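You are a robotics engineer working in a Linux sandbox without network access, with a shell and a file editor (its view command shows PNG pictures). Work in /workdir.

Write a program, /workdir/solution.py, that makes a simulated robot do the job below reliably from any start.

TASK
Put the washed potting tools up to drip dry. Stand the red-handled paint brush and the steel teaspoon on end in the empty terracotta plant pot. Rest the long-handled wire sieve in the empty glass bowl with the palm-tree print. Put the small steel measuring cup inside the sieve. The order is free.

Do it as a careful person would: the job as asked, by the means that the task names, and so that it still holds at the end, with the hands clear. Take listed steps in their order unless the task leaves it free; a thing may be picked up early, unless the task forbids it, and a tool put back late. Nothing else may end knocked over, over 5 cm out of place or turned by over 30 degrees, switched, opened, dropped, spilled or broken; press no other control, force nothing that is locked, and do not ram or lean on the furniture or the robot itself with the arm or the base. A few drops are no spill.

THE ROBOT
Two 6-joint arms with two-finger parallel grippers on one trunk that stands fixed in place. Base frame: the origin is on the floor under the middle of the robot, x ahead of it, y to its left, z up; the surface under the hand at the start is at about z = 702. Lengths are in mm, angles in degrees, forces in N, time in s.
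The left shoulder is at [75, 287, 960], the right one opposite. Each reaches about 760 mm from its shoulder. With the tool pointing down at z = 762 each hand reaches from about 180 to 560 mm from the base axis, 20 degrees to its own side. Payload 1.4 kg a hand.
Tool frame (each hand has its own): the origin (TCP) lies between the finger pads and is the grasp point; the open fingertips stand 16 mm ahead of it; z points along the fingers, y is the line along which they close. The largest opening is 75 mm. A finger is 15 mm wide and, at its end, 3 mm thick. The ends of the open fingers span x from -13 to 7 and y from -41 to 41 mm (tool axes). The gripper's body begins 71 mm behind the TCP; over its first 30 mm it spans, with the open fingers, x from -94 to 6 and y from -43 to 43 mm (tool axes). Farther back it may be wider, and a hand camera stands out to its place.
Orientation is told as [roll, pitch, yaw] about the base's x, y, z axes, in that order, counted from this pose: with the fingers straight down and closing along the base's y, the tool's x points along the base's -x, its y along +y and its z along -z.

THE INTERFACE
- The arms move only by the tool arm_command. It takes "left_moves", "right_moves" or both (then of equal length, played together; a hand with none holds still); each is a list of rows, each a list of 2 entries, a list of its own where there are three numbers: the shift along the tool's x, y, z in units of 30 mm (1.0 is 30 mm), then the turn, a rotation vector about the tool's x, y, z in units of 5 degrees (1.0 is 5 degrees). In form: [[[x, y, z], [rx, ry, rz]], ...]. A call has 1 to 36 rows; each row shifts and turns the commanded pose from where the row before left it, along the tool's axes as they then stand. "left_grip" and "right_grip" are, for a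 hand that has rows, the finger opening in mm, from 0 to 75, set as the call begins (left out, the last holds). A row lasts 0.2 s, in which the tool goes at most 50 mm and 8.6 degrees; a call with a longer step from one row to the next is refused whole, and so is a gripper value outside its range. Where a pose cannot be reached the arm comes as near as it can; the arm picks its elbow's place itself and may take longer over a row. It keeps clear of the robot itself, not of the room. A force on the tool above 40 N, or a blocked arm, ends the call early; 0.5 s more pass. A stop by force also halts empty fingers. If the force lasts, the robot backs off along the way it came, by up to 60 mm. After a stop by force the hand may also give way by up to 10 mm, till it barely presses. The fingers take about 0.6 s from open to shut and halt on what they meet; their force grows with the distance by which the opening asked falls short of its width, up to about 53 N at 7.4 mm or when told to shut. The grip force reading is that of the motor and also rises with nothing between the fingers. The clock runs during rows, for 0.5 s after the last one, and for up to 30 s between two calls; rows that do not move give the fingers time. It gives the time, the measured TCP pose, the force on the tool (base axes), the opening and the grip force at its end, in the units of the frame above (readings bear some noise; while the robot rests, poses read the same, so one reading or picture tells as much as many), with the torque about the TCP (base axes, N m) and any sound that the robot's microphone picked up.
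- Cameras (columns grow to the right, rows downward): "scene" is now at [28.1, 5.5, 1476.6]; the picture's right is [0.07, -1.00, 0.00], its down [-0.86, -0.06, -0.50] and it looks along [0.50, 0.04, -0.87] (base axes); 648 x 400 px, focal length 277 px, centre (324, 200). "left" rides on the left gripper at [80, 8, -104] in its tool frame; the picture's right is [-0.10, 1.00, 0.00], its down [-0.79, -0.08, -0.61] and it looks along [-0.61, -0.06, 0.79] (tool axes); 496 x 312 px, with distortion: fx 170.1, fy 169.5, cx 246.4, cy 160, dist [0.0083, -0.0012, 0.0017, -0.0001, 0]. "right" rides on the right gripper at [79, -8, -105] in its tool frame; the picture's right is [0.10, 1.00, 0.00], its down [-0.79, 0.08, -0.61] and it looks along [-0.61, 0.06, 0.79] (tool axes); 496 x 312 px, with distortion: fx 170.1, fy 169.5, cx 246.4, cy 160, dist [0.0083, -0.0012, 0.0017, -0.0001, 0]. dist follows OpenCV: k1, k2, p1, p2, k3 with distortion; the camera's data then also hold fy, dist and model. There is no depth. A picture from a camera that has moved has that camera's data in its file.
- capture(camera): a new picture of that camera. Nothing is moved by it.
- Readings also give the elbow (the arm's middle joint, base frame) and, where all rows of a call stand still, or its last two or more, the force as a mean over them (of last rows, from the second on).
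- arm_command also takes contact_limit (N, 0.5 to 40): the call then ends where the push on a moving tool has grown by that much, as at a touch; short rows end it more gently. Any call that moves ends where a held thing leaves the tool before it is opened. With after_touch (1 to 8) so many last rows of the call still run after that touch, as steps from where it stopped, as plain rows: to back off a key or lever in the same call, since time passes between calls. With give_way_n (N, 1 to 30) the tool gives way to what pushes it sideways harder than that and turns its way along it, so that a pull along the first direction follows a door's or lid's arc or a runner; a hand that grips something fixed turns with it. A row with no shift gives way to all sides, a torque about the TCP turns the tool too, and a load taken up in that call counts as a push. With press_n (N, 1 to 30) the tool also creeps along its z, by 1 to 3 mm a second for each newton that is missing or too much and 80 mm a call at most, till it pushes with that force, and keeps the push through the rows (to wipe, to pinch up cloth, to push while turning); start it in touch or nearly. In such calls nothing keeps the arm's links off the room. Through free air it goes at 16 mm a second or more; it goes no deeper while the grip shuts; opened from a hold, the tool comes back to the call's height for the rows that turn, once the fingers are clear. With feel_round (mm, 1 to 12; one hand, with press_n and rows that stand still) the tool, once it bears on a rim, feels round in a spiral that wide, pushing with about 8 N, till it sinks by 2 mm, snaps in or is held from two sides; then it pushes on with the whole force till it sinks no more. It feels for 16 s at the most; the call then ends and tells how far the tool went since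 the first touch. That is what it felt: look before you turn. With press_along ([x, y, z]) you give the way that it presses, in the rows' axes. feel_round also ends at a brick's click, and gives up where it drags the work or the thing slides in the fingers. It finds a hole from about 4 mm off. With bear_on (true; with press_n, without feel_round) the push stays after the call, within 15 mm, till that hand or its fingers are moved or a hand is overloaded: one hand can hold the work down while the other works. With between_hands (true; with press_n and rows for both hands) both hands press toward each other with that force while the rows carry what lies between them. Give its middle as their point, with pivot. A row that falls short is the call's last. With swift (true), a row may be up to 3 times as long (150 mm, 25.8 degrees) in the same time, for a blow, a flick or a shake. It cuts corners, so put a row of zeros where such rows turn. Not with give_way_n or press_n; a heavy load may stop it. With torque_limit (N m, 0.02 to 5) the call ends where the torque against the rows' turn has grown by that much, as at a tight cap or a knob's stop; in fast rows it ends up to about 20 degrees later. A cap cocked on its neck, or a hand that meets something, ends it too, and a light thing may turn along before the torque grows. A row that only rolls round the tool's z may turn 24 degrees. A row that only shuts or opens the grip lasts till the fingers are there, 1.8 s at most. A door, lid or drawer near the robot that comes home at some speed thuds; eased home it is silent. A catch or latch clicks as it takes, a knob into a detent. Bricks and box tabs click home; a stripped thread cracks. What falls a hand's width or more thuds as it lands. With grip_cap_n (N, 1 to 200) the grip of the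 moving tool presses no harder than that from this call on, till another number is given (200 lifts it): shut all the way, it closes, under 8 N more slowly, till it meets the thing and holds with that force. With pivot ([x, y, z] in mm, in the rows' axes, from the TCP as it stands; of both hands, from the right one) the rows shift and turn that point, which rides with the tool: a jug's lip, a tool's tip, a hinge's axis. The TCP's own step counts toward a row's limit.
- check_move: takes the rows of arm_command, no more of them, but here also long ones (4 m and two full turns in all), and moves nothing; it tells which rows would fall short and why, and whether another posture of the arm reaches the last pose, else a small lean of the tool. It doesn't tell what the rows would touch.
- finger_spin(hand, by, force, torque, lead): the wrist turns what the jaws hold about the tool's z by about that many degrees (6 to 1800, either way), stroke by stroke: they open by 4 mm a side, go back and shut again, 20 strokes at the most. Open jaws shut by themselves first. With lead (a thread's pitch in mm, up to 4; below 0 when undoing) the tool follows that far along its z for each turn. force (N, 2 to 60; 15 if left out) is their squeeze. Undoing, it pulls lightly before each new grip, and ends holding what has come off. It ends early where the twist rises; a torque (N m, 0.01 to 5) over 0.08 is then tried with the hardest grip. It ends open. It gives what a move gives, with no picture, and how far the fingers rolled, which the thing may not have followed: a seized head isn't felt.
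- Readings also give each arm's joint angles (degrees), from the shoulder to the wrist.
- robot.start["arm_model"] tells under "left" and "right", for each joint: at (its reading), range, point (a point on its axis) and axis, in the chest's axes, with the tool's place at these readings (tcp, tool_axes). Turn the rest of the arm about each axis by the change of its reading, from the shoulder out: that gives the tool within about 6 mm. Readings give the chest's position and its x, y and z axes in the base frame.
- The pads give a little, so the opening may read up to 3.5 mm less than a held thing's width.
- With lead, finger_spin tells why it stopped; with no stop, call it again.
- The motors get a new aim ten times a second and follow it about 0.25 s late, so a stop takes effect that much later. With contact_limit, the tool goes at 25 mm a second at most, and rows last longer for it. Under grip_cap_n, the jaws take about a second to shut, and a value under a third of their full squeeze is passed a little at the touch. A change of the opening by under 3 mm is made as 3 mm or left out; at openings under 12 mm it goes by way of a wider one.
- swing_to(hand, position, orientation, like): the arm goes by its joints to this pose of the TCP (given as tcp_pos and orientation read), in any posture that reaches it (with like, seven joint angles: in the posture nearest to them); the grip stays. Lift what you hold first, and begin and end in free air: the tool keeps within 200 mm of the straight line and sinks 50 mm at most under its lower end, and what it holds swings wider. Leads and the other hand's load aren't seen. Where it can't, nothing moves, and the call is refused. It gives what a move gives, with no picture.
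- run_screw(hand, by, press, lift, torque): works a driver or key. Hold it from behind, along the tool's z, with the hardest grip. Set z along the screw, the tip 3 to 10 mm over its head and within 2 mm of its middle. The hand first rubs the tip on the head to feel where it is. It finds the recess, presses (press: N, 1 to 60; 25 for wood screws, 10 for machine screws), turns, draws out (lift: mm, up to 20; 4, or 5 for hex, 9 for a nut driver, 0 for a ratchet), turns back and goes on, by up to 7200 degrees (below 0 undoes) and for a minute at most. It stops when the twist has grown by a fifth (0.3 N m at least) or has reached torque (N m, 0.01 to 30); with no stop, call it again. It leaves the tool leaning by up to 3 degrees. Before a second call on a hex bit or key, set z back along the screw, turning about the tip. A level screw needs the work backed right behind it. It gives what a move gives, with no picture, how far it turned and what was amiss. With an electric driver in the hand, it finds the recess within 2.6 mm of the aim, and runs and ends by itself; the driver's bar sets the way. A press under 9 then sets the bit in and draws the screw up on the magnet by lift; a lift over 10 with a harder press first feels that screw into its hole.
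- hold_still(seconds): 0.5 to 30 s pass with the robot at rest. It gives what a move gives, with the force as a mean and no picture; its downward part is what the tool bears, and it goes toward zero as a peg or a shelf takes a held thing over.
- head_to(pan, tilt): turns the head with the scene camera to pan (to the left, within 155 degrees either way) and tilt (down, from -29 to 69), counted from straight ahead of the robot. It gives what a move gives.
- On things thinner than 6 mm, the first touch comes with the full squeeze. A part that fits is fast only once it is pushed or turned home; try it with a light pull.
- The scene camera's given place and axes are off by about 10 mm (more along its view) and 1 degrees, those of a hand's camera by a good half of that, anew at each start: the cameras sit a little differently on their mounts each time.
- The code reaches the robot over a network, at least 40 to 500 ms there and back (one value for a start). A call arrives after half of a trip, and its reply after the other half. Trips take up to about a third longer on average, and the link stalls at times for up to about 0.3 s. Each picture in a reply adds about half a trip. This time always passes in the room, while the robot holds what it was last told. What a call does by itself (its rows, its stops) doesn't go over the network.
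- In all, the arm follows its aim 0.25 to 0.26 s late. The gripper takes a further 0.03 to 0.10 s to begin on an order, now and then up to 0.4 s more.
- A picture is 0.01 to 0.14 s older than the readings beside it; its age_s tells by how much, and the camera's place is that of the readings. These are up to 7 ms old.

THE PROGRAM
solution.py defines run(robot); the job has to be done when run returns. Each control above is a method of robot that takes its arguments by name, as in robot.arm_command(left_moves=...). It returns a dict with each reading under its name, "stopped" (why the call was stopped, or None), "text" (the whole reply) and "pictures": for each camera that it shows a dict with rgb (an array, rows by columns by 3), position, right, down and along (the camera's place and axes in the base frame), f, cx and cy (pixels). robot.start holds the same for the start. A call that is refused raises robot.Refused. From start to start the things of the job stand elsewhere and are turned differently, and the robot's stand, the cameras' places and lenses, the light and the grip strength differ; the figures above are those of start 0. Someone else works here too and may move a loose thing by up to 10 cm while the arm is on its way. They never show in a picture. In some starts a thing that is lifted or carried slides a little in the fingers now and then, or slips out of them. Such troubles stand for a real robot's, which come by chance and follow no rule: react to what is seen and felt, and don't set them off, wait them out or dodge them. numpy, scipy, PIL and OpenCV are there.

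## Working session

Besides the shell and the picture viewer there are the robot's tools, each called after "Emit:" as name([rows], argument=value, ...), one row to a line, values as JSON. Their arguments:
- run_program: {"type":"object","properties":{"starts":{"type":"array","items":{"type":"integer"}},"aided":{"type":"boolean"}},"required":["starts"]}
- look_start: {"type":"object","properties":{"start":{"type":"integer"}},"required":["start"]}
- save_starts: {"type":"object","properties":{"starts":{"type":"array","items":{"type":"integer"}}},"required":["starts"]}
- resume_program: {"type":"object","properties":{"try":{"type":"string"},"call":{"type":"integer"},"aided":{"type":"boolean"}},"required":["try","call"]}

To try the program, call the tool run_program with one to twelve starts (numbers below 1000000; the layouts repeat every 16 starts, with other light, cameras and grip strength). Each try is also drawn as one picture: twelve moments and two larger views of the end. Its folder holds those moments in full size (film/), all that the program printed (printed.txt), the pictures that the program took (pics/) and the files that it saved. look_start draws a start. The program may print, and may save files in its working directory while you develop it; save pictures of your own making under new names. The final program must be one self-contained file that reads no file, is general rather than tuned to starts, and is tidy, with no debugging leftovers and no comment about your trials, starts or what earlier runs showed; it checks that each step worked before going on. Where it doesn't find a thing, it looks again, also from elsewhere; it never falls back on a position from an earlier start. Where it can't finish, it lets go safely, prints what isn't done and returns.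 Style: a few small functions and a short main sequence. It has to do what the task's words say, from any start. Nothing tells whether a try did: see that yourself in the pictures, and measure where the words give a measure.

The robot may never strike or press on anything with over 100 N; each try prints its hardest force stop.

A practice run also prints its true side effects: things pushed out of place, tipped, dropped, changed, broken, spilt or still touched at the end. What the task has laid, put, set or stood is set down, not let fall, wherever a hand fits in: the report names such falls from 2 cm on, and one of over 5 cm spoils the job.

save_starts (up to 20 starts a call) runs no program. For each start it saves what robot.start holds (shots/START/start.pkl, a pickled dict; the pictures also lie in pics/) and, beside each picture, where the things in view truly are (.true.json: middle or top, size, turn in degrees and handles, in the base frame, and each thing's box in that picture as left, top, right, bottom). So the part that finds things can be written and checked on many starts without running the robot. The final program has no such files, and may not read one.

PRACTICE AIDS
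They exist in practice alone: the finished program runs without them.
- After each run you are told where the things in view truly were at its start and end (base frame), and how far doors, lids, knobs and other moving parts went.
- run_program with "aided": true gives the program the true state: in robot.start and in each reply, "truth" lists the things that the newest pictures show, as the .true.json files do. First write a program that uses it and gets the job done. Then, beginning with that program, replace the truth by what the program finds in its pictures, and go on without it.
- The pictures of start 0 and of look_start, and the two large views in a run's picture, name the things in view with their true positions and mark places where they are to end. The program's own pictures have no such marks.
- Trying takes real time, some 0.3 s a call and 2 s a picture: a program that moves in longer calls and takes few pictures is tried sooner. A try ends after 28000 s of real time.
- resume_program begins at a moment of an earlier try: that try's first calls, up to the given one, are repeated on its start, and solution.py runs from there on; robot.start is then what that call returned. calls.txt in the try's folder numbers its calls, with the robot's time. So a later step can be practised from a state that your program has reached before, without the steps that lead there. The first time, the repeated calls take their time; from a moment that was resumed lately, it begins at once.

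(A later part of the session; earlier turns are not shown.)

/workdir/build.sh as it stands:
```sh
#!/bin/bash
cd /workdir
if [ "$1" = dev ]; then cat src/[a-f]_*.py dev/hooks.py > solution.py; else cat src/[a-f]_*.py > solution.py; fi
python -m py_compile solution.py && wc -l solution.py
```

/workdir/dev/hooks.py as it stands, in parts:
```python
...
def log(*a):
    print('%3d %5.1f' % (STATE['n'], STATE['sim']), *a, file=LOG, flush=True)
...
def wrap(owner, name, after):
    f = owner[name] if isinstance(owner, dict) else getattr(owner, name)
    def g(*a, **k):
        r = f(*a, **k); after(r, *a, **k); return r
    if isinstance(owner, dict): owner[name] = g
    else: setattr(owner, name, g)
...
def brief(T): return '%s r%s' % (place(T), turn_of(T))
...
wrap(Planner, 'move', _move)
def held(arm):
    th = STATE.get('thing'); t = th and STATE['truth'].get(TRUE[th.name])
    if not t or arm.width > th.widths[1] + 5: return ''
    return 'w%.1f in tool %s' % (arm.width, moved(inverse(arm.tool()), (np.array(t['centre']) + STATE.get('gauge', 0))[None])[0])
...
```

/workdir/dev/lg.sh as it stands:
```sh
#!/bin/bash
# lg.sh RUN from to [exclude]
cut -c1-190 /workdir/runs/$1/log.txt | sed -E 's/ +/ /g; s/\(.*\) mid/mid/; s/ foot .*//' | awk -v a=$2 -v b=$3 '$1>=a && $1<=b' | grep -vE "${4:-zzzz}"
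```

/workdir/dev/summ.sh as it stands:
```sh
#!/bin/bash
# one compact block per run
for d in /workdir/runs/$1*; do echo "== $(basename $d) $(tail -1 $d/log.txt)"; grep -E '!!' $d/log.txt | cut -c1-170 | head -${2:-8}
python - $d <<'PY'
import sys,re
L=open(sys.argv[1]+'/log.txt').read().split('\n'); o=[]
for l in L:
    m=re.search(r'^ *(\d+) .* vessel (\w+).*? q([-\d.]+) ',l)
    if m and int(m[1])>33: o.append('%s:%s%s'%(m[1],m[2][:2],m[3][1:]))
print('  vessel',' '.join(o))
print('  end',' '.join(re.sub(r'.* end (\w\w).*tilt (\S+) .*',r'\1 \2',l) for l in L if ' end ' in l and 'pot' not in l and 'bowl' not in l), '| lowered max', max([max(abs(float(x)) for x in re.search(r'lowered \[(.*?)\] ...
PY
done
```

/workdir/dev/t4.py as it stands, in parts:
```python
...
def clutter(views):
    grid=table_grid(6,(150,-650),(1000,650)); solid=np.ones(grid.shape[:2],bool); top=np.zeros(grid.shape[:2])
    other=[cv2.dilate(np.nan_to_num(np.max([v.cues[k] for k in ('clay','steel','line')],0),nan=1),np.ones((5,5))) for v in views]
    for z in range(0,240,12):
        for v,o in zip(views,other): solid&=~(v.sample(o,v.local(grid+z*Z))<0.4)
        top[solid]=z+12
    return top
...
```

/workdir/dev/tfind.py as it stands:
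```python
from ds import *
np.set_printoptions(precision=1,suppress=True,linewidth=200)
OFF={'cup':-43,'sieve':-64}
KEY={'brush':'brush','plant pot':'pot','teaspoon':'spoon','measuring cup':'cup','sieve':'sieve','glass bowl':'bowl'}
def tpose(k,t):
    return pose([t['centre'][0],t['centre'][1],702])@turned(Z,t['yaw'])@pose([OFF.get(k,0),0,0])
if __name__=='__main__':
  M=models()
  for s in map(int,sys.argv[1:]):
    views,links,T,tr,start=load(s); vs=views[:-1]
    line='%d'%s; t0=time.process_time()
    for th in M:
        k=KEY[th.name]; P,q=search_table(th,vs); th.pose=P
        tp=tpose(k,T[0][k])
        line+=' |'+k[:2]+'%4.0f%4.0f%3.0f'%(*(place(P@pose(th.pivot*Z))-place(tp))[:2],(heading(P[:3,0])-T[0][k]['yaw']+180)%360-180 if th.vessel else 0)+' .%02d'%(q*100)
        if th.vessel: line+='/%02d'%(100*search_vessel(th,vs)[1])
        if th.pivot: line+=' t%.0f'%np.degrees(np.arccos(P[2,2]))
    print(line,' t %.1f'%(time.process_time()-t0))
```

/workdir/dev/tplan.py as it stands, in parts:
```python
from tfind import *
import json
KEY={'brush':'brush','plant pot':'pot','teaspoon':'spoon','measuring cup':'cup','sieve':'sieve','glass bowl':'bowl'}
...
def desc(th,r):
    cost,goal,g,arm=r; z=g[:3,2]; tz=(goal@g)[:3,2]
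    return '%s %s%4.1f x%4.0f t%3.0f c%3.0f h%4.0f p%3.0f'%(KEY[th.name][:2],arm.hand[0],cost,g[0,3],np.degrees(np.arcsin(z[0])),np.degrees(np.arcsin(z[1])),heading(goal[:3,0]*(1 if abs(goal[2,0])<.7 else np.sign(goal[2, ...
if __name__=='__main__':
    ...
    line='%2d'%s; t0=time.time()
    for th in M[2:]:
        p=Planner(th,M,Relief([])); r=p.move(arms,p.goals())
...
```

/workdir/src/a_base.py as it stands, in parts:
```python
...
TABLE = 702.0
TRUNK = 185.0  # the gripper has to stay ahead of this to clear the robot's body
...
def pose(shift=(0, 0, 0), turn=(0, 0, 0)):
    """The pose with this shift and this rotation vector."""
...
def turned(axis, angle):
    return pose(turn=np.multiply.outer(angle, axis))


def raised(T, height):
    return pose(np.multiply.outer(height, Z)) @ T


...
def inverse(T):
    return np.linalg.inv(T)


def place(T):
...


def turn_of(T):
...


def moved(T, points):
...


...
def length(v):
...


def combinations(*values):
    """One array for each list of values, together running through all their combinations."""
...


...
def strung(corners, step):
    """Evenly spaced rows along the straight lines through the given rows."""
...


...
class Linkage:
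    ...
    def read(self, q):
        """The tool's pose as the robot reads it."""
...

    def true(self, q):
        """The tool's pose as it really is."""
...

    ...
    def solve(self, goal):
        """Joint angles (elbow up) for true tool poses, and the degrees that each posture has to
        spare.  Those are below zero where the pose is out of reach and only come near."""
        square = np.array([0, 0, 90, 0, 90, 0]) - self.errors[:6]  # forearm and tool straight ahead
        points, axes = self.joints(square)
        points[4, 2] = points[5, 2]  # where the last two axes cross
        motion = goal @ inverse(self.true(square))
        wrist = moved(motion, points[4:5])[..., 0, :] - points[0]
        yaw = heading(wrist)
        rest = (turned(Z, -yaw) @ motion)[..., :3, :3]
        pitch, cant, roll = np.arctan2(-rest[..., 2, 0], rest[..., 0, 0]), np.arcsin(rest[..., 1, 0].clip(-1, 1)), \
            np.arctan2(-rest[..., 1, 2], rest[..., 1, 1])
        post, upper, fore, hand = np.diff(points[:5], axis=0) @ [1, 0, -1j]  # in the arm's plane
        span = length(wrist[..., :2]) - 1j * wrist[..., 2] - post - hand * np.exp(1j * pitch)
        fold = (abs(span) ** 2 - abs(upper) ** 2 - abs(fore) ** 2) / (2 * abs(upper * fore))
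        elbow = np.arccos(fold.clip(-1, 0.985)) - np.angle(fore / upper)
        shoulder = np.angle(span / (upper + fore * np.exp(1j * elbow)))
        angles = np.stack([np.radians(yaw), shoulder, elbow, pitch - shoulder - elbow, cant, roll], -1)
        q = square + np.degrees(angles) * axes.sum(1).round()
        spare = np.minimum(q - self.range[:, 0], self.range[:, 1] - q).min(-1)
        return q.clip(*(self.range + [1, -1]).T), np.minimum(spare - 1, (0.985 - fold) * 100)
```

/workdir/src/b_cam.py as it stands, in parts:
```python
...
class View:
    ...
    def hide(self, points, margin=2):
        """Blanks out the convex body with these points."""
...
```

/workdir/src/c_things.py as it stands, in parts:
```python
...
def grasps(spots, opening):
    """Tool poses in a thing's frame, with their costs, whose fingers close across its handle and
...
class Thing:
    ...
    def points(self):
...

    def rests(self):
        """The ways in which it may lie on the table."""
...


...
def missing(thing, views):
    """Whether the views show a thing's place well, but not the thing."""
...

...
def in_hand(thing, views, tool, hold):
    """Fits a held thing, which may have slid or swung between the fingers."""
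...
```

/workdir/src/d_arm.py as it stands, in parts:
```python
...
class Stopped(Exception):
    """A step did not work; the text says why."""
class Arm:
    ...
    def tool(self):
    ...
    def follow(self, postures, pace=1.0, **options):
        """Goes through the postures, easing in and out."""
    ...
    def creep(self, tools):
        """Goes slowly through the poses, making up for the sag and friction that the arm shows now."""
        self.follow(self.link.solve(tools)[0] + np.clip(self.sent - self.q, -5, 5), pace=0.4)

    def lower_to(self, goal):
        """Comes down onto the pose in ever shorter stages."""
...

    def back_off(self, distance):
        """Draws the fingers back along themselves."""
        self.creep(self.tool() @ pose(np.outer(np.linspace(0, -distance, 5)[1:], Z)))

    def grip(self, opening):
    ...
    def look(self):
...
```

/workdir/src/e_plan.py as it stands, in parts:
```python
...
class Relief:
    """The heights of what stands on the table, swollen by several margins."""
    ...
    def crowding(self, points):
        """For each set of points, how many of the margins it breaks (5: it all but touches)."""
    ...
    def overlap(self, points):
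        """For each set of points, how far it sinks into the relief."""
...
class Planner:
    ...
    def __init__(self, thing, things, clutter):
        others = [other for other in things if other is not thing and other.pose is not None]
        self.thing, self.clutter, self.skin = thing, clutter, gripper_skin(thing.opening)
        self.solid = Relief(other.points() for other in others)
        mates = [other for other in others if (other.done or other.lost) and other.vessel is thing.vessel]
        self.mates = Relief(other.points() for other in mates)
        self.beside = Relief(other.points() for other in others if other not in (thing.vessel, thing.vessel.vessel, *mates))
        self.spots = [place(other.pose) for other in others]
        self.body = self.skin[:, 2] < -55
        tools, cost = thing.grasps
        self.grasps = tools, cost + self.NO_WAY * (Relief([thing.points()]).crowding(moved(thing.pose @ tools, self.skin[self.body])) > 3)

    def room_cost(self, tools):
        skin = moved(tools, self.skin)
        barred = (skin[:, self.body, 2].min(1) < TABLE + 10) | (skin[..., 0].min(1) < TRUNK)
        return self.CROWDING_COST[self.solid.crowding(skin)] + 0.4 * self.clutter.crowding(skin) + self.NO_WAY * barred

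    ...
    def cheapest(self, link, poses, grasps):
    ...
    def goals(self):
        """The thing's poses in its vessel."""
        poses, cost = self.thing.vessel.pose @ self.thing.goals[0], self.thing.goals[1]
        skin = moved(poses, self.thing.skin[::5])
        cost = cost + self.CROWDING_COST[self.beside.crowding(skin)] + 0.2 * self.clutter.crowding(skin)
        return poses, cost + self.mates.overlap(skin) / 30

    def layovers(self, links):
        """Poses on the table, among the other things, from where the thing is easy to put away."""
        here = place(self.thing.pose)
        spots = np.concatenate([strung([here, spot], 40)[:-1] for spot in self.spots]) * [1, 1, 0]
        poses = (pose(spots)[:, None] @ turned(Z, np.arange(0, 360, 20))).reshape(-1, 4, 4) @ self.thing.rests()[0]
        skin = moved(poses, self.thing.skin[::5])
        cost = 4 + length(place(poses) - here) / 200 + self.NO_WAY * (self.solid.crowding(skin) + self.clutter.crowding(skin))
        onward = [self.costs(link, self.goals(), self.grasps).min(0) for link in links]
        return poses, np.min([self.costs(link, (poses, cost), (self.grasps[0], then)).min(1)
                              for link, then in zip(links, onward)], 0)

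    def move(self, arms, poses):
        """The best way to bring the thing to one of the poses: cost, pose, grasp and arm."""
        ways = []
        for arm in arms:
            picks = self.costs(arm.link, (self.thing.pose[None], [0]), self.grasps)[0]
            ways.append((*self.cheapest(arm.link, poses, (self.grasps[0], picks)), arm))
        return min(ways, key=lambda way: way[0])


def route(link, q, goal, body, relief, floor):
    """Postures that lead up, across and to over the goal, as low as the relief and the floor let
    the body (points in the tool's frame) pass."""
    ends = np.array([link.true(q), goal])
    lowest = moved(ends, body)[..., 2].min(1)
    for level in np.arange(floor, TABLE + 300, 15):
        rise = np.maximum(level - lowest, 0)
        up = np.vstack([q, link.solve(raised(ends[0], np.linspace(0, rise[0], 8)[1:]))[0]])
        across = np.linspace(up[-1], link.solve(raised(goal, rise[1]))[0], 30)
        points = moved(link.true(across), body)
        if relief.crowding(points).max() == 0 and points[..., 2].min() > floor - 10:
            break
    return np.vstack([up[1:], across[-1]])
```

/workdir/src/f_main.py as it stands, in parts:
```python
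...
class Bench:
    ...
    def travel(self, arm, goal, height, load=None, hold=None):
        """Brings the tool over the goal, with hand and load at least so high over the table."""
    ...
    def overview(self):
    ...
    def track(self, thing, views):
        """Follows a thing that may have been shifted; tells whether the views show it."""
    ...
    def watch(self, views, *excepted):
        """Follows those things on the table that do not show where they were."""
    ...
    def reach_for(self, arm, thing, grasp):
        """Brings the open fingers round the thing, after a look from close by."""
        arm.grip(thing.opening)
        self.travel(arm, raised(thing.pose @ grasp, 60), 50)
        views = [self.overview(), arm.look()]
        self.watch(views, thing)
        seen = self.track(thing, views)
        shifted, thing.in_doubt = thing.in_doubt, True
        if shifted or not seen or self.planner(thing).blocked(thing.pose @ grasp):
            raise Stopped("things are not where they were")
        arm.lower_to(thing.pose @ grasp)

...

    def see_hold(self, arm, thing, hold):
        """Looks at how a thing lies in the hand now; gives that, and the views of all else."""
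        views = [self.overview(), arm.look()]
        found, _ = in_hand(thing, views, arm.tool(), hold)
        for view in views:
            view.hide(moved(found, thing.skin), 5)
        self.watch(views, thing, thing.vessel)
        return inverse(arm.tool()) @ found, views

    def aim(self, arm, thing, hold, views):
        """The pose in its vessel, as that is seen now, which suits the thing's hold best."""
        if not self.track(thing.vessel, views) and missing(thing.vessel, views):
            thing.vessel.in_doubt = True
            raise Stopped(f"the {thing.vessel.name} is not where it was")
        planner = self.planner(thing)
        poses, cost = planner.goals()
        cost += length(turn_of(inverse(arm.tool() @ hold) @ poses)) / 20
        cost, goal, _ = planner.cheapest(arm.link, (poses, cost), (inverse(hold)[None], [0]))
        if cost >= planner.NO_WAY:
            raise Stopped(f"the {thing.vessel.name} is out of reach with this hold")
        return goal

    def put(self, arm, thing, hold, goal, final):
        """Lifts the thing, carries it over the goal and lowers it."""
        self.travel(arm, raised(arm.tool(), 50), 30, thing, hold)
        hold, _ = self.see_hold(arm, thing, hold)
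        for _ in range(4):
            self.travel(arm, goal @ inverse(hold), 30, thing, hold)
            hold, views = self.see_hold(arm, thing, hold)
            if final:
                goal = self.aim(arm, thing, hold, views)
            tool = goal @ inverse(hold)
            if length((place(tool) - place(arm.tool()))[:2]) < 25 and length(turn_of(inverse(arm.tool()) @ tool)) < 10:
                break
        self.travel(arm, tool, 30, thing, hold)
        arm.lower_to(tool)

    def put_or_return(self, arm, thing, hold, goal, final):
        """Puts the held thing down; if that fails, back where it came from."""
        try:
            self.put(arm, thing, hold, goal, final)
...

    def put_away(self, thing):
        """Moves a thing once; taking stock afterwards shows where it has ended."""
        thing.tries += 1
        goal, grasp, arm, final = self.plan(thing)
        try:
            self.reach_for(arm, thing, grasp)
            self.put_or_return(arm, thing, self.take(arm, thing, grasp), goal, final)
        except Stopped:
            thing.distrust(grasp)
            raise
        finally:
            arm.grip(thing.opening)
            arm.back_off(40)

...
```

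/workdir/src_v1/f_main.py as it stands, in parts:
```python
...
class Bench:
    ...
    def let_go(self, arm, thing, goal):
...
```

```bash
cd /workdir && dev/lg.sh 012_start30 38 68 'hold change|level|hand tea' | cut -c1-200; sed -n '60,70p' runs/012_start30/calls.txt | cut -c1-200; grep -E '^ 33 .* table' runs/012_start30/log.txt | cut -c1-60,100-200
```

```text
 41 146.4 lowered [ 1.4 -0.7 2.1] [-0.2 0. 0.2]
 42 148.3 grip 0 -> 4.6 51.0 F [ 2. -2.1 1.7] w4.6 in tool [ 1.7 -0.8 14.3]
 43 151.2 . lag 1.6 z 819 F [ 9. -9. -3.] w4.6 in tool [ 1.2 -2.1 15.4]
 46 160.8 . lag 1.4 z 947 F [ 1. -0. -2.] w4.6 in tool [ 5.4 -1.8 13.1]
 48 160.8 nudge plant pot q0.25 mid [ 489.3 -127. 763.9] yaw -1 tilt 0 TRUE d[0.8 0.5 4.9] yaw -91.0 tilt 0
 49 165.0 . lag 1.5 z 982 F [ 2. -2. -2.] w4.6 in tool [ 6.3 -3.2 13.8]
 52 173.9 . lag 3.1 z 847 F [ 2. -2. 1.] w4.6 in tool [ 1.2 -4. 14.4]
 55 177.8 . lag 2.2 z 828 F [ 4. -3. -1.] w4.6 in tool [ 4.4 -2.3 15.6]
 58 181.4 . lag 4.1 z 825 F [ 4. -4. -1.] w4.6 in tool [ 3.7 -2. 14.7]
 61 185.3 . lag 1.4 z 825 F [-4. 5. 1.] w4.6 in tool [ 2.4 -1.2 12.8]
 64 189.3 . lag 2.3 z 837 F [-1. 0. 0.] w4.6 in tool [ 3.8 -2.6 13.9]
 65 192.9 . lag 8.4 z 797 F [-5. 3. 19.] w4.6 in tool [ 3. -0.6 11.9]
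 66 195.8 !! arm_command stopped in row 7 (left hand): the arm was blocked (hand on something outside); the command []
 67 197.8 grip 29 -> 28.6 0.0 F [ 1.7 -2.7 2.4] 
60 182.7 s capture
61 185.3 s arm_command
62 185.8 s capture
63 186.6 s capture
64 189.3 s arm_command
65 192.9 s arm_command
66 195.8 s arm_command
67 197.8 s arm_command
68 200.1 s arm_command
69 208.3 s arm_command
70 208.8 s capture
```

```bash
cd /workdir && python dev/showfit.py 012_start30:36,37,44,45,62,63 && echo ok
```

```text
ok
```

View /tmp/m.png

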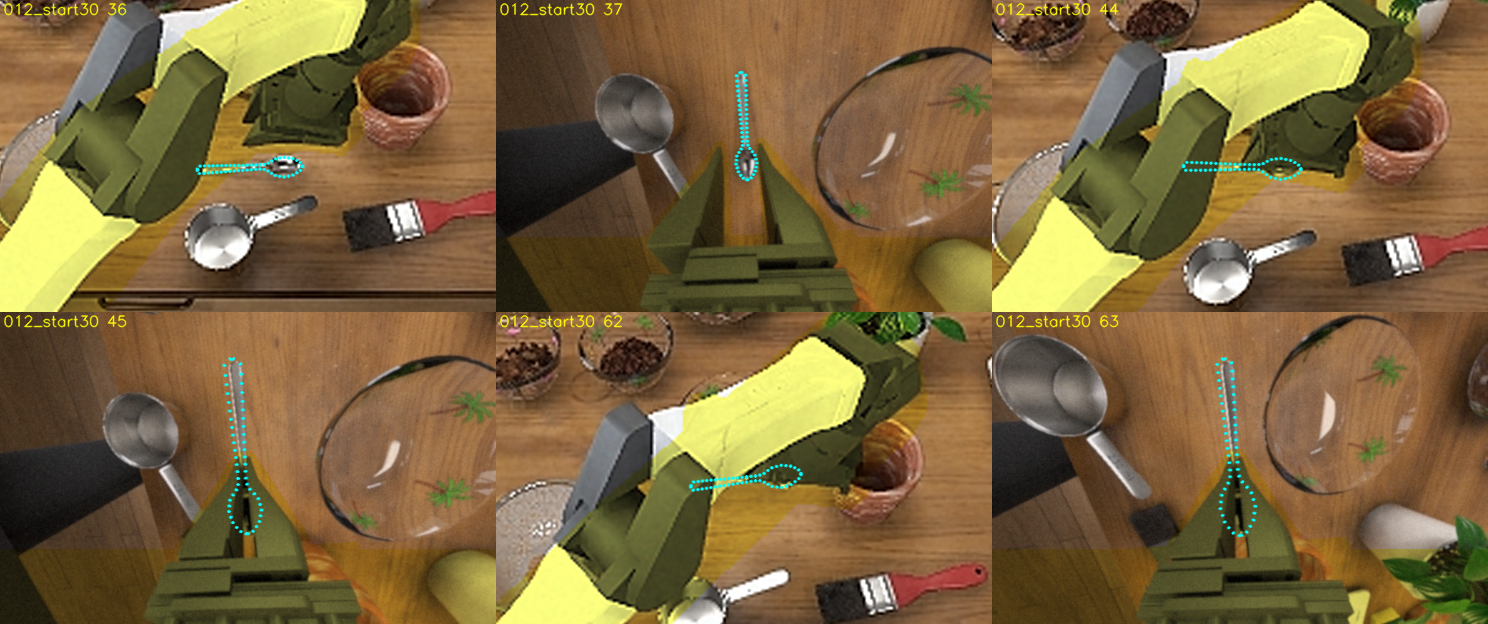

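```bash
cd /workdir && dev/summ.sh 012 3 | grep -E '^==|end'; dev/summ.sh 007 0 | grep -E '^==|end'; for r in 012_start38 007_start0 007_start9; do echo $r; grep -nE 'plan meas' runs/$r/log.txt | cut -c1-200;  done; dev/lg.sh 012_start38 140 190 'level|table' | cut -c1-150
```

```text
== 012_start28 248 627.8 cpu 53
  end br 61 te 69 me 13 si 4 | lowered max 3.8 | F max 13.0
== 012_start29 228 499.1 cpu 49
  end br 119 te 71 me 12 si 2 | lowered max 3.8 | F max 12.0
== 012_start30 309 864.5 cpu 62
  end br 60 te 78 me 16 si 5 | lowered max 3.1 | F max 19.0
== 012_start31 167 383.4 cpu 41
  end br 66 te 57 me 16 si 4 | lowered max 2.8 | F max 11.0
== 012_start33 179 394.2 cpu 42
  end br 60 te 70 me 18 si 4 | lowered max 4.1 | F max 12.0
== 012_start35 282 664.3 cpu 62
  end br 62 te 69 me 6 si 1 | lowered max 2.4 | F max 12.0
== 012_start36 206 460.3 cpu 44
  end br 60 te 69 me 17 si 0 | lowered max 8.3 | F max 12.0
== 012_start38 178 428.1 cpu 62
  end br 0 te 52 me 12 si 8 | lowered max 10.5 | F max 12.0
== 007_start0 254 589.2 cpu 50
  end br 65 te 67 me 14 si 8 | lowered max 3.5 | F max 10.0
== 007_start12 209 474.4 cpu 46
  end br 62 te 82 me 14 si 1 | lowered max 3.3 | F max 14.0
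== 007_start13 304 671.4 cpu 58
  end br 64 te 62 me 10 si 3 | lowered max 4.3 | F max 13.0
== 007_start14 196 548.8 cpu 45
  end br 65 te 68 me 18 si 4 | lowered max 2.8 | F max 10.0
== 007_start8 467 1051.3 cpu 78
  end br 61 te 69 me 12 si 2 | lowered max 372.7 | F max 13.0
== 007_start9 196 500.9 cpu 40
  end br 59 te 73 me 18 si 2 | lowered max 3.0 | F max 10.0
012_start38
86:139 352.9 plan measuring cup left cost 3.1 grasp x103 tilt 40 cant 0 cam -1 q [ 46.  34. 127. -20.  77. -17.] -> [30. 70. 50. -1. 89.  1.] [596.  -10.7 740.4]
007_start0
85:160 381.6 plan measuring cup right cost 3.5 grasp x103 tilt 40 cant 0 cam -1 q [ 53.  33. 130. -23.  78.  -9.] -> [ 28.  50.  87. -19.  87.   2.] [540.4 -49.4 746.5]
007_start9
59:101 270.3 plan measuring cup left cost 3.8 grasp x103 tilt 40 cant 0 cam -1 q [ 47.  39. 115.  -6.  64. -31.] -> [32. 69. 50.  1. 94.  5.] [598.6 -10.3 746.5]
140 357.4 grip 43 -> 42.5 0.1 F [1.7 1.3 1.3] 
143 364.5 nudge measuring cup q0.50 mid [313.1 41.9 728. ] yaw -67 tilt 0 TRUE d[-1.3 -3.1 0. ] yaw -67.0 tilt 0
147 371.2 lowered [-0.2 1.4 -0.7] [-0. 0.3 0. ]
148 373.1 grip 0 -> 19.5 57.0 F [ 0.6 -0.2 2.1] w19.5 in tool [ 65.8 1.3 -20.8]
149 375.1 . lag 1.1 z 795 F [-0. 1. -5.] w19.5 in tool [ 66.5 1.2 -20. ]
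151 375.1 hand measuring cup q0.41 mid [307.3 47.2 771.3] yaw -66 tilt 2 TRUE d[-1. -2.9 2.3] yaw -68.0 tilt 1
151 375.1 hold change [-0.8 -0.4 -1.4] r[-0.7 0.6 -0.1]
152 383.2 . lag 1.3 z 914 F [-11. 6. -2.] w19.5 in tool [ 65.1 -3.8 -21.7]
154 383.2 hand measuring cup q0.19 mid [619. -23.7 869.8] yaw -29 tilt 19 TRUE d[1.6 2.3 1.8] yaw -32.0 tilt 20
154 383.2 hold change [ 0.9 -0.1 -0.5] r[-2. 0.7 0.6]
154 383.2 nudge sieve q0.40 mid [519.4 -33.3 766.4] yaw -150 tilt 7 TRUE d[ -2. -4.3 -10.6] yaw -149.0 tilt 5
155 386.2 . lag 1.1 z 899 F [ 9. -5. -2.] w19.5 in tool [ 66.9 -2.2 -20.3]
156 388.4 . lag 0.8 z 873 F [ 6. -3. -0.] w19.5 in tool [ 65.9 -3.7 -21.1]
157 390.2 . lag 0.7 z 839 F [ 0. -1. 0.] w19.5 in tool [ 65.6 -1.7 -20.5]
158 391.4 . lag 0.6 z 833 F [ 1. -1. 1.] w19.5 in tool [ 65.1 -2.1 -20.2]
159 392.7 . lag 1.1 z 833 F [-5. 4. 2.] w19.5 in tool [ 64.8 -1.8 -22.3]
159 392.7 lowered [ 1.8 -1.3 6.7] [ 0.1 -1. 0. ]
160 394.4 grip 43 -> 43.5 0.0 F [-2.9 1.4 2.5] 
161 396.4 !! moved sieve [517.0, -35.0, 777.0] -> [509.0, -29.0, 781.0] tcps [632. -40. 837.] [ 209. -476. 999.]
161 396.4 . lag 1.6 z 834 F [11. -6. -4.] 
167 417.5 . lag 0.6 z 895 F [-8. -4. -1.] 
172 428.1 vessel sieve q0.29 mid [516.9 -26.5 771.9] yaw -148 tilt 5 TRUE d[ 3.6 -3.5 -9.1] yaw -148.0 tilt 8
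172 428.1 vessel measuring cup q0.22 mid [619.9 -19.7 770.7] yaw -32 tilt 18 TRUE d[ 7.5 1.2 -2.3] yaw -26.0 tilt 12
172 428.1 plan brush right cost 31.1 grasp x-33 tilt 10 cant -0 cam +1 q [ 36. 50. 99. 40. 98. -52.] -> [-14. 57. 135. -87. 33. 14.] [ 509.5 -240.2 82
172 428.1 plan brush left cost inf grasp x-48 tilt 49 cant -8 cam -1 q [ 45. 60. 88. -3. 51. -37.] -> [ 71. 62. 83. 3. 132. 53.] [ 375.3 -173.4 702. ]
173 428.1 plan brush right cost 31.1 grasp x-33 tilt 10 cant -0 cam +1 q [ 36. 50. 99. 40. 98. -52.] -> [-14. 57. 135. -87. 33. 14.] [ 509.5 -240.2 82
173 428.1 plan brush left cost inf grasp x-48 tilt 49 cant -8 cam -1 q [ 45. 60. 88. -3. 51. -37.] -> [ 71. 62. 83. 3. 132. 53.] [ 375.3 -173.4 702. ]
174 428.1 plan brush right cost 31.1 grasp x-33 tilt 10 cant -0 cam +1 q [ 36. 50. 99. 40. 98. -52.] -> [-14. 57. 135. -87. 33. 14.] [ 509.5 -240.2 82
174 428.1 plan brush left cost inf grasp x-48 tilt 49 cant -8 cam -1 q [ 45. 60. 88. -3. 51. -37.] -> [ 71. 62. 83. 3. 132. 53.] [ 375.3 -173.4 702. ]
175 428.1 plan brush right cost 31.1 grasp x-33 tilt 10 cant -0 cam +1 q [ 36. 50. 99. 40. 98. -52.] -> [-14. 57. 135. -87. 33. 14.] [ 509.5 -240.2 82
175 428.1 plan brush left cost inf grasp x-48 tilt 49 cant -8 cam -1 q [ 45. 60. 88. -3. 51. -37.] -> [ 71. 62. 83. 3. 132. 53.] [ 375.3 -173.4 702. ]
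176 428.1 plan brush right cost 31.1 grasp x-33 tilt 10 cant -0 cam +1 q [ 36. 50. 99. 40. 98. -52.] -> [-14. 57. 135. -87. 33. 14.] [ 509.5 -240.2 82
176 428.1 plan brush left cost inf grasp x-48 tilt 49 cant -8 cam -1 q [ 45. 60. 88. -3. 51. -37.] -> [ 71. 62. 83. 3. 132. 53.] [ 375.3 -173.4 702. ]
177 428.1 plan brush right cost 31.1 grasp x-33 tilt 10 cant -0 cam +1 q [ 36. 50. 99. 40. 98. -52.] -> [-14. 57. 135. -87. 33. 14.] [ 509.5 -240.2 82
177 428.1 plan brush left cost inf grasp x-48 tilt 49 cant -8 cam -1 q [ 45. 60. 88. -3. 51. -37.] -> [ 71. 62. 83. 3. 132. 53.] [ 375.3 -173.4 702. ]
178 428.1 end brush [370.0, -180.0, 710.0] tilt 0 [702.0, 719.0]
178 428.1 end plant pot [528.0, -222.0, 759.0] tilt 0 [702.0, 817.0]
178 428.1 end teaspoon [537.0, -220.0, 767.0] tilt 52 [706.0, 827.0]
178 428.1 end measuring cup [608.0, -27.0, 773.0] tilt 12 [730.0, 816.0]
178 428.1 end sieve [509.0, -29.0, 781.0] tilt 8 [710.0, 852.0]
178 428.1 end glass bowl [566.0, 3.0, 742.0] tilt 0 [702.0, 783.0]
178 428.1 cpu 62
```

```bash
cd /workdir && cp -r src src_v2 && python - <<'E'
import re
def sub(f,a,b):
    s=open(f).read(); assert s.count(a)==1,(f,a,s.count(a)); open(f,'w').write(s.replace(a,b))
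sub('src/a_base.py','''        return q.clip(*(self.range + [1, -1]).T), np.minimum(spare - 1, (0.985 - fold) * 100)
''','''        return q.clip(*(self.range + [1, -1]).T), np.minimum(spare - 1, (0.985 - fold) * 100)

    def posture(self, goal):
        """Joint angles that bring the tool to the goal's place, turned as nearly right as can be."""
        for _ in range(5):
            q = self.solve(goal)[0]
            goal = pose(place(goal) - place(self.true(q))) @ self.true(q)
        return q
''')
sub('src/d_arm.py','self.follow(self.link.solve(tools)[0] + np.clip','self.follow(self.link.posture(tools) + np.clip')
sub('src/d_arm.py','''    def back_off(self, distance):
        """Draws the fingers back along themselves."""
        self.creep(self.tool() @ pose(np.outer(np.linspace(0, -distance, 5)[1:], Z)))
''','''    def let_go(self, opening):
        """Opens the fingers and draws them back and up."""
        self.grip(opening)
        back = np.linspace(10, 35, 4)
        self.creep(raised(self.tool() @ pose(np.outer(-back, Z)), 0.7 * back))
''')
sub('src/e_plan.py','''link.solve(raised(ends[0], np.linspace(0, rise[0], 8)[1:]))[0]])''','''link.posture(raised(ends[0], np.linspace(0, rise[0], 8)[1:]))])''')
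sub('src/e_plan.py','''link.solve(raised(goal, rise[1]))[0], 30)''','''link.posture(raised(goal, rise[1])), 30)''')
sub('src/e_plan.py','''        self.spots = [place''','''        self.waiting = Relief(other.points() + 300 * Z for other in others if other.vessel and not other.done)
        self.spots = [place''')
sub('src/e_plan.py','''        return poses, cost + self.mates.overlap(skin) / 30''','''        return poses, cost + self.mates.overlap(skin) / 30 + 1.5 * self.waiting.crowding(skin)''')
sub('src/f_main.py','''            arm.grip(thing.opening)
            arm.back_off(40)''','''            arm.let_go(thing.opening)''')
E
sed -i 's/for th in M\[2:\]:/for th in [M[int(i)] for i in os.environ.get("ORD","2345")]:/; s/^import json/import json,os/; s/np.arccos(-tz\[2\])/np.arccos(min(1,-tz[2]))/' dev/tplan.py; ./build.sh dev; head -12 dev/ds.py; cd dev; (ORD=2345 python tplan.py 0 1 2 3 4 5 6 7 8 9 10 11 12 13 14 15 > /tmp/oa.txt &  ORD=2534 python tplan.py 0 1 2 3 4 5 6 7 8 9 10 11 12 13 14 15 > /tmp/ob.txt; wait); for f in /tmp/oa.txt /tmp/ob.txt; do sed -E 's/\|(\([0-9]+\) via )?sp [^|]*//g' $f; echo; done
```

```text
1106 solution.py
import pickle, sys, os, time, glob
def build(parts=('a_base','b_cam','c_things','d_arm','e_plan')):
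    src=''
    for p in parts:
        f='/workdir/src/%s.py'%p
        if os.path.exists(f): exec(compile(open(f).read(),f,'exec'),G)
G={}
build()
globals().update({k:v for k,v in G.items() if not k.startswith('__')})
NAMES={'brush':'paint brush','pot':'clay plant pot','spoon':'teaspoon','cup':'measuring cup','sieve':'sieve','bowl':'medium palm-print bowl'}
def mkview(d):
    v=View.__new__(View); v.__dict__.update(d)
 0 |si l 0.6 x 138 t  0 c  0 h 145 p  3 |cu r 3.5 x 103 t 40 c  0 h  26 p 58 |br r 2.0 x -33 t 10 c -0 h  80 p 62 16.0s
 1 |si l 0.5 x 139 t-10 c  0 h 145 p 13 |cu r 1.7 x 112 t-20 c  0 h-156 p  6 |br r 2.3 x -32 t  0 c  0 h  35 p 72 3.6s
 2 |si l 0.8 x 131 t 10 c  0 h-145 p  7 |cu r 1.8 x 112 t-20 c  0 h-115 p  7 |br r 2.2 x -33 t 10 c -0 h 130 p 65 4.9s
 3 |si l 5.6 x 131 t 10 c -8 h  95 p 15 |cu r 2.3 x 113 t-30 c  0 h-151 p 18 |br r 1.3 x -35 t 20 c -0 h 123 p 86 3.7s
 4 |si l 3.2 x 131 t 20 c  8 h-155 p 19 |cu r 2.6 x 112 t-20 c  0 h-150 p  7 |br r 2.9 x -33 t 10 c -0 h 112 p 65 4.8s
 5 |(inf) via si l 6.2 x 131 t 20 c  0 h 100 p 15[434. 244.] |si l 1.2 x 139 t-20 c  0 h 155 p 23 |cu r 3.4 x 113 t-40 c  0 h-156 p 26 |br r 2.2 x -32 t  0 c  0 h   8 p 78 5.1s
 6 |si l 3.4 x 131 t 20 c -8 h  95 p 19 |cu r 2.1 x 113 t-30 c  0 h-151 p 13 |br r 1.8 x -35 t 20 c -0 h-101 p 86 12.6s
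 7 |si l 0.8 x 139 t-20 c  0 h 150 p 23 |cu r 2.2 x 113 t-30 c  0 h-156 p 16 |br r 2.2 x -32 t  0 c  0 h  20 p 72 3.9s
 8 |(inf) via si l 6.2 x 131 t 20 c  0 h-120 p 15[439. 281.] |si l 1.0 x 139 t-20 c  0 h 150 p 23 |cu r 3.4 x 113 t-40 c  0 h-156 p 26 |br r 2.5 x -37 t 30 c -0 h 172 p 78 11.1s
 9 |si l 3.4 x 131 t 20 c -8 h  95 p 19 |cu r 2.1 x 113 t-30 c  0 h-151 p 13 |br r 1.3 x -33 t 10 c -0 h  85 p 62 4.9s
10 |(inf) via si l 6.4 x 130 t 30 c  0 h 100 p 25[480. 223.] |si l 0.7 x 139 t-10 c  0 h 150 p 13 |cu r 2.7 x 113 t-30 c  0 h-151 p 16 |br r 1.2 x -33 t 10 c -0 h -57 p 62 4.9s
11 |si l 0.5 x 138 t  0 c  0 h 145 p  3 |cu r 1.6 x 112 t-20 c  0 h-146 p  6 |br r 1.7 x -35 t 20 c -0 h 110 p 86 6.1s
12 |si l 1.0 x 131 t 10 c  0 h  85 p  7 |cu l 1.7 x 112 t-20 c  0 h 144 p  6 |br r 2.3 x -32 t  0 c  0 h -43 p 78 6.1s
13 |(inf) via si l 6.4 x 130 t 30 c  0 h 100 p 25[480. 223.] |si l 0.7 x 139 t-10 c  0 h 150 p 13 |cu r 2.7 x 113 t-30 c  0 h-151 p 16 |br r 1.9 x -73 t 10 c -0 h -95 p 80 11.7s
14 |si l 0.7 x 132 t  0 c  0 h  95 p  3 |cu l 2.7 x 103 t 30 c  0 h -29 p 52 |br r 1.3 x -33 t 10 c -0 h 119 p 65 16.1s
15 |si l 0.5 x 138 t  0 c  0 h 145 p  3 |cu r 1.6 x 112 t-20 c  0 h-146 p  6 |br r 1.4 x -33 t 10 c -0 h 110 p 65 7.0s

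 0 |br r 2.0 x -33 t 10 c -0 h  80 p 62 |si l 0.6 x 138 t  0 c  0 h 145 p  3 |cu r 3.5 x 103 t 40 c  0 h  26 p 58 15.5s
 1 |br r 2.3 x -32 t  0 c  0 h  35 p 72 |si l 0.5 x 139 t-10 c  0 h 145 p 13 |cu r 1.7 x 112 t-20 c  0 h-156 p  6 3.2s
 2 |br r 2.2 x -33 t 10 c -0 h 130 p 65 |si l 0.8 x 131 t 10 c  0 h  85 p  7 |cu l 1.6 x 106 t-10 c  0 h-146 p  8 5.0s
 3 |br r 1.3 x -35 t 20 c -0 h 123 p 86 |si l 5.1 x 131 t 10 c  8 h-155 p 15 |cu r 3.4 x 113 t-30 c  0 h-156 p 18 3.9s
 4 |br r 2.5 x -32 t  0 c  0 h -53 p 72 |si l 3.2 x 131 t 20 c  8 h-155 p 19 |cu r 2.6 x 112 t-20 c  0 h-150 p  7 4.7s
 5 |br r 2.2 x -32 t  0 c  0 h   8 p 78 |(inf) via si l 6.2 x 131 t 20 c  0 h 100 p 15[434. 244.] |si l 1.2 x 139 t-20 c  0 h 155 p 23 |cu r 3.4 x 113 t-40 c  0 h-156 p 26 5.2s
 6 |br r 2.6 x -32 t  0 c  0 h  19 p 80 |si l 3.2 x 131 t 20 c  8 h-155 p 19 |cu r 2.7 x 112 t-20 c  0 h-150 p  7 12.8s
 7 |br r 2.2 x -32 t  0 c  0 h  20 p 72 |si l 0.8 x 139 t-20 c  0 h 150 p 23 |cu r 2.2 x 113 t-30 c  0 h-156 p 16 3.8s
 8 |br r 2.5 x -37 t 30 c -0 h 172 p 78 |(inf) via si l 6.2 x 131 t 20 c  0 h-120 p 15[439. 281.] |si r 1.0 x 139 t-20 c  0 h-155 p 23 |(inf) via cu r 8.7 x 111 t  0 c  0 h-160 p  0[452.  19.] |cu l 3.4 x 113 t-40 c  0 h 156 p 26 11.6s
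 9 |br r 1.6 x -32 t  0 c  0 h  25 p 81 |si l 3.2 x 131 t 20 c  8 h-155 p 19 |cu l 4.7 x 103 t 40 c  0 h -31 p 58 5.0s
10 |br r 1.4 x -33 t 10 c -0 h -57 p 62 |(inf) via si l 6.4 x 130 t 30 c  0 h 100 p 25[480. 223.] |si l 0.7 x 139 t-10 c  0 h 150 p 13 |cu r 2.7 x 113 t-30 c  0 h-151 p 16 4.7s
11 |br r 1.7 x -35 t 20 c -0 h 110 p 86 |si l 0.5 x 138 t  0 c  0 h 145 p  3 |cu r 1.6 x 112 t-20 c  0 h-146 p  6 6.2s
12 |br r 2.3 x -32 t  0 c  0 h -43 p 78 |si l 1.0 x 131 t 10 c  0 h-155 p  7 |cu l 1.7 x 112 t-20 c  0 h 146 p  6 5.2s
13 |br r 1.9 x -73 t 10 c -0 h -95 p 80 |(inf) via si l 6.4 x 130 t 30 c  0 h 100 p 25[480. 223.] |si l 0.7 x 139 t-10 c  0 h 150 p 13 |cu r 2.7 x 113 t-30 c  0 h-151 p 16 11.4s
14 |br r 1.3 x -33 t 10 c -0 h 119 p 65 |si l 0.7 x 132 t  0 c  0 h  95 p  3 |cu l 2.7 x 103 t 30 c  0 h -29 p 52 16.2s
15 |br r 1.4 x -33 t 10 c -0 h 110 p 65 |si l 0.5 x 138 t  0 c  0 h 145 p  3 |cu r 1.6 x 112 t-20 c  0 h-146 p  6 6.9s
```

```bash
cd /workdir && python - <<'E'
def sub(f,a,b):
    s=open(f).read(); assert s.count(a)==1,(f,a,s.count(a)); open(f,'w').write(s.replace(a,b))
f='src/e_plan.py'
s=open(f).read()
i,j=s.index('    def layovers'),s.index('    def move(')
s=s[:i]+'''    def spots(self):
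        """The thing's poses on the table, between its place and the other things."""
        here = place(self.thing.pose)
        spots = np.concatenate([strung([here, there], 40)[:-1] for there in self.places]) * [1, 1, 0]
        poses = (pose(spots)[:, None] @ turned(Z, np.arange(0, 360, 20))).reshape(-1, 4, 4) @ self.thing.rests()[0]
        skin = moved(poses, self.thing.skin[::5])
        crowded = self.solid.crowding(skin) + self.clutter.crowding(skin)
        return poses, length(place(poses) - here) / 200 + self.NO_WAY * crowded

    def layovers(self, links):
        """The poses on the table, with the cost of putting the thing away from there."""
        spots = self.spots()
        onward = [self.costs(link, self.goals(), self.grasps).min(0) for link in links]
        costs = [self.costs(link, spots, (self.grasps[0], then)).min(1) for link, then in zip(links, onward)]
        return spots[0], 4 + np.min(costs, 0)

    def loosened(self, poses, cost):
        """The poses, and dearer ones that are a little higher or more tilted."""
        rise, roll, pitch = combinations((0, 6, 12), (0, -6, 6), (0, -6, 6))
        tilt, pivot = np.c_[roll, pitch, 0 * roll], self.thing.pivot * Z
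        poses = raised(poses[:, None] @ pose(pivot, tilt) @ pose(-pivot), rise + length(tilt) / 2)
        return poses.reshape(-1, 4, 4), np.add.outer(cost, rise / 3 + length(tilt) / 2).ravel()

'''+s[j:]
open(f,'w').write(s)
sub(f,'self.spots = [place','self.places = [place')
sub(f,'''barred = (skin[:, self.body, 2].min(1) < TABLE + 10) | (skin[..., 0].min(1) < TRUNK)''','''barred = ((skin[..., 2] < TABLE + np.where(self.body, 10, -4)) | (skin[..., 0] < TRUNK)).any(1)''')
f='src/f_main.py'
s=open(f).read()
i,j=s.index('    def see_hold'),s.index('    def put_away(')
s=s[:i]+'''    def see_hold(self, arm, thing, hold):
        """Looks at how a thing lies in the hand now; gives that, and the views of all else."""
        arm.slipped = arm.width < thing.widths[0] / 2
        if arm.slipped:
            raise Stopped(f"the {thing.name} is no longer in the hand")
        views = [self.overview(), arm.look()]
        found, _ = in_hand(thing, views, arm.tool(), hold)
        for view in views:
            view.hide(moved(found, thing.skin), 5)
        self.watch(views, thing, thing.vessel)
        return inverse(arm.tool()) @ found, views

    def aim(self, arm, thing, hold, goal, final):
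        """Of the poses like the goal, the one that suits the thing's hold best, if any does."""
        planner = self.planner(thing)
        poses, cost = planner.goals() if final else planner.spots()
        change = inverse(goal) @ poses
        choices = planner.loosened(poses, cost + length(turn_of(change)) / 20 + length(place(change)) / 50)
        cost, best, _ = planner.cheapest(arm.link, choices, (inverse(hold)[None], [0]))
        if final and cost >= planner.NO_WAY:
            raise Stopped(f"the {thing.vessel.name} is out of reach with this hold")
        return best if cost < planner.NO_WAY else goal

    def put(self, arm, thing, hold, goal, final):
        """Lifts the thing, carries it over the goal, looks again and lowers it."""
        self.travel(arm, raised(arm.tool(), 50), 30, thing, hold)
        hold, _ = self.see_hold(arm, thing, hold)
        tool = goal @ inverse(hold)
        for _ in range(4):
            self.travel(arm, tool, 30, thing, hold)
            hold, views = self.see_hold(arm, thing, hold)
            if not self.track(thing.vessel, views) and missing(thing.vessel, views):
                thing.vessel.in_doubt = True
                if final:
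                    raise Stopped(f"the {thing.vessel.name} is not where it was")
            goal = self.aim(arm, thing, hold, goal, final)
            before, tool = tool, goal @ inverse(hold)
            if length(place(tool) - place(before)) < 25 and length(turn_of(inverse(before) @ tool)) < 10:
                break
        self.travel(arm, tool, 30, thing, hold)
        arm.lower_to(tool)

    def put_or_return(self, arm, thing, hold, goal, final):
        """Puts the held thing down; if that fails, on the table near where it came from."""
        try:
            self.put(arm, thing, hold, goal, final)
        except Stopped:
            for _ in range(2):
                with suppress(Stopped):
                    if not arm.slipped:
                        self.put(arm, thing, hold, thing.pose, final=False)
                    break
            raise
        finally:
            below = pose((place(arm.tool() @ hold) - place(thing.pose)) * [1, 1, 0]) @ thing.pose
            thing.pose = below if arm.slipped else arm.tool() @ hold

'''+s[j:]
open(f,'w').write(s)
f='dev/hooks.py'
sub(f,'''def held(arm):''','''def _aim(r, b, arm, th, hold, goal, final): log('aim', final, brief(inverse(goal) @ r), 'at', place(r), 'spare %.1f' % arm.link.solve(r @ inverse(hold))[1])
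wrap(Bench, 'aim', _aim)
def held(arm):''')
E
./build.sh dev; cd dev; python tplan.py 5 8 13 14
```

```text
1127 solution.py
 5 |sp r 3.7 x -26 t 20 c -0 h   8 p 58 |(inf) via si l 6.2 x 131 t 20 c  0 h 100 p 15[434. 244.] |si l 1.2 x 139 t-20 c  0 h 155 p 23 |cu r 3.4 x 113 t-40 c  0 h-156 p 26 |br r 2.2 x -32 t  0 c  0 h   8 p 78 5.7s
 8 |(32) via sp l12.2 x  14 t-10 c  0 h 100 p 10[508.  76.] |sp r 4.8 x -26 t 20 c -0 h  -8 p 58 |(inf) via si l 6.2 x 131 t 20 c  0 h-120 p 15[439. 281.] |si l 1.0 x 139 t-20 c  0 h 150 p 23 |cu r 3.4 x 113 t-40 c  0 h-156 p 26 |br r 2.5 x -37 t 30 c -0 h 172 p 78 10.6s
13 |(32) via sp l10.2 x   6 t 10 c  0 h -80 p 10[469.   1.] |sp r 3.8 x  12 t-30 c  0 h  -5 p 42 |(inf) via si l 6.4 x 130 t 30 c  0 h 100 p 25[480. 223.] |si l 0.7 x 139 t-10 c  0 h 150 p 13 |cu r 2.7 x 113 t-30 c  0 h-151 p 16 |br r 1.9 x -73 t 10 c -0 h -95 p 80 10.6s
14 |(31) via sp l10.0 x   7 t  0 c  0 h  40 p  0[413. 105.] |sp l 4.6 x  10 t-20 c  0 h -46 p 52 |si l 0.7 x 132 t  0 c  0 h  95 p  3 |cu l 2.7 x 103 t 30 c  0 h -29 p 52 |br r 1.3 x -33 t 10 c -0 h 119 p 65 15.9s
```

```bash
cd /workdir && sed -i 's|arm.slipped = arm.width < thing.widths\[0\] / 2|arm.slipped = arm.width < 1.5|' src/f_main.py && ./build.sh dev
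```

```text
1127 solution.py
```

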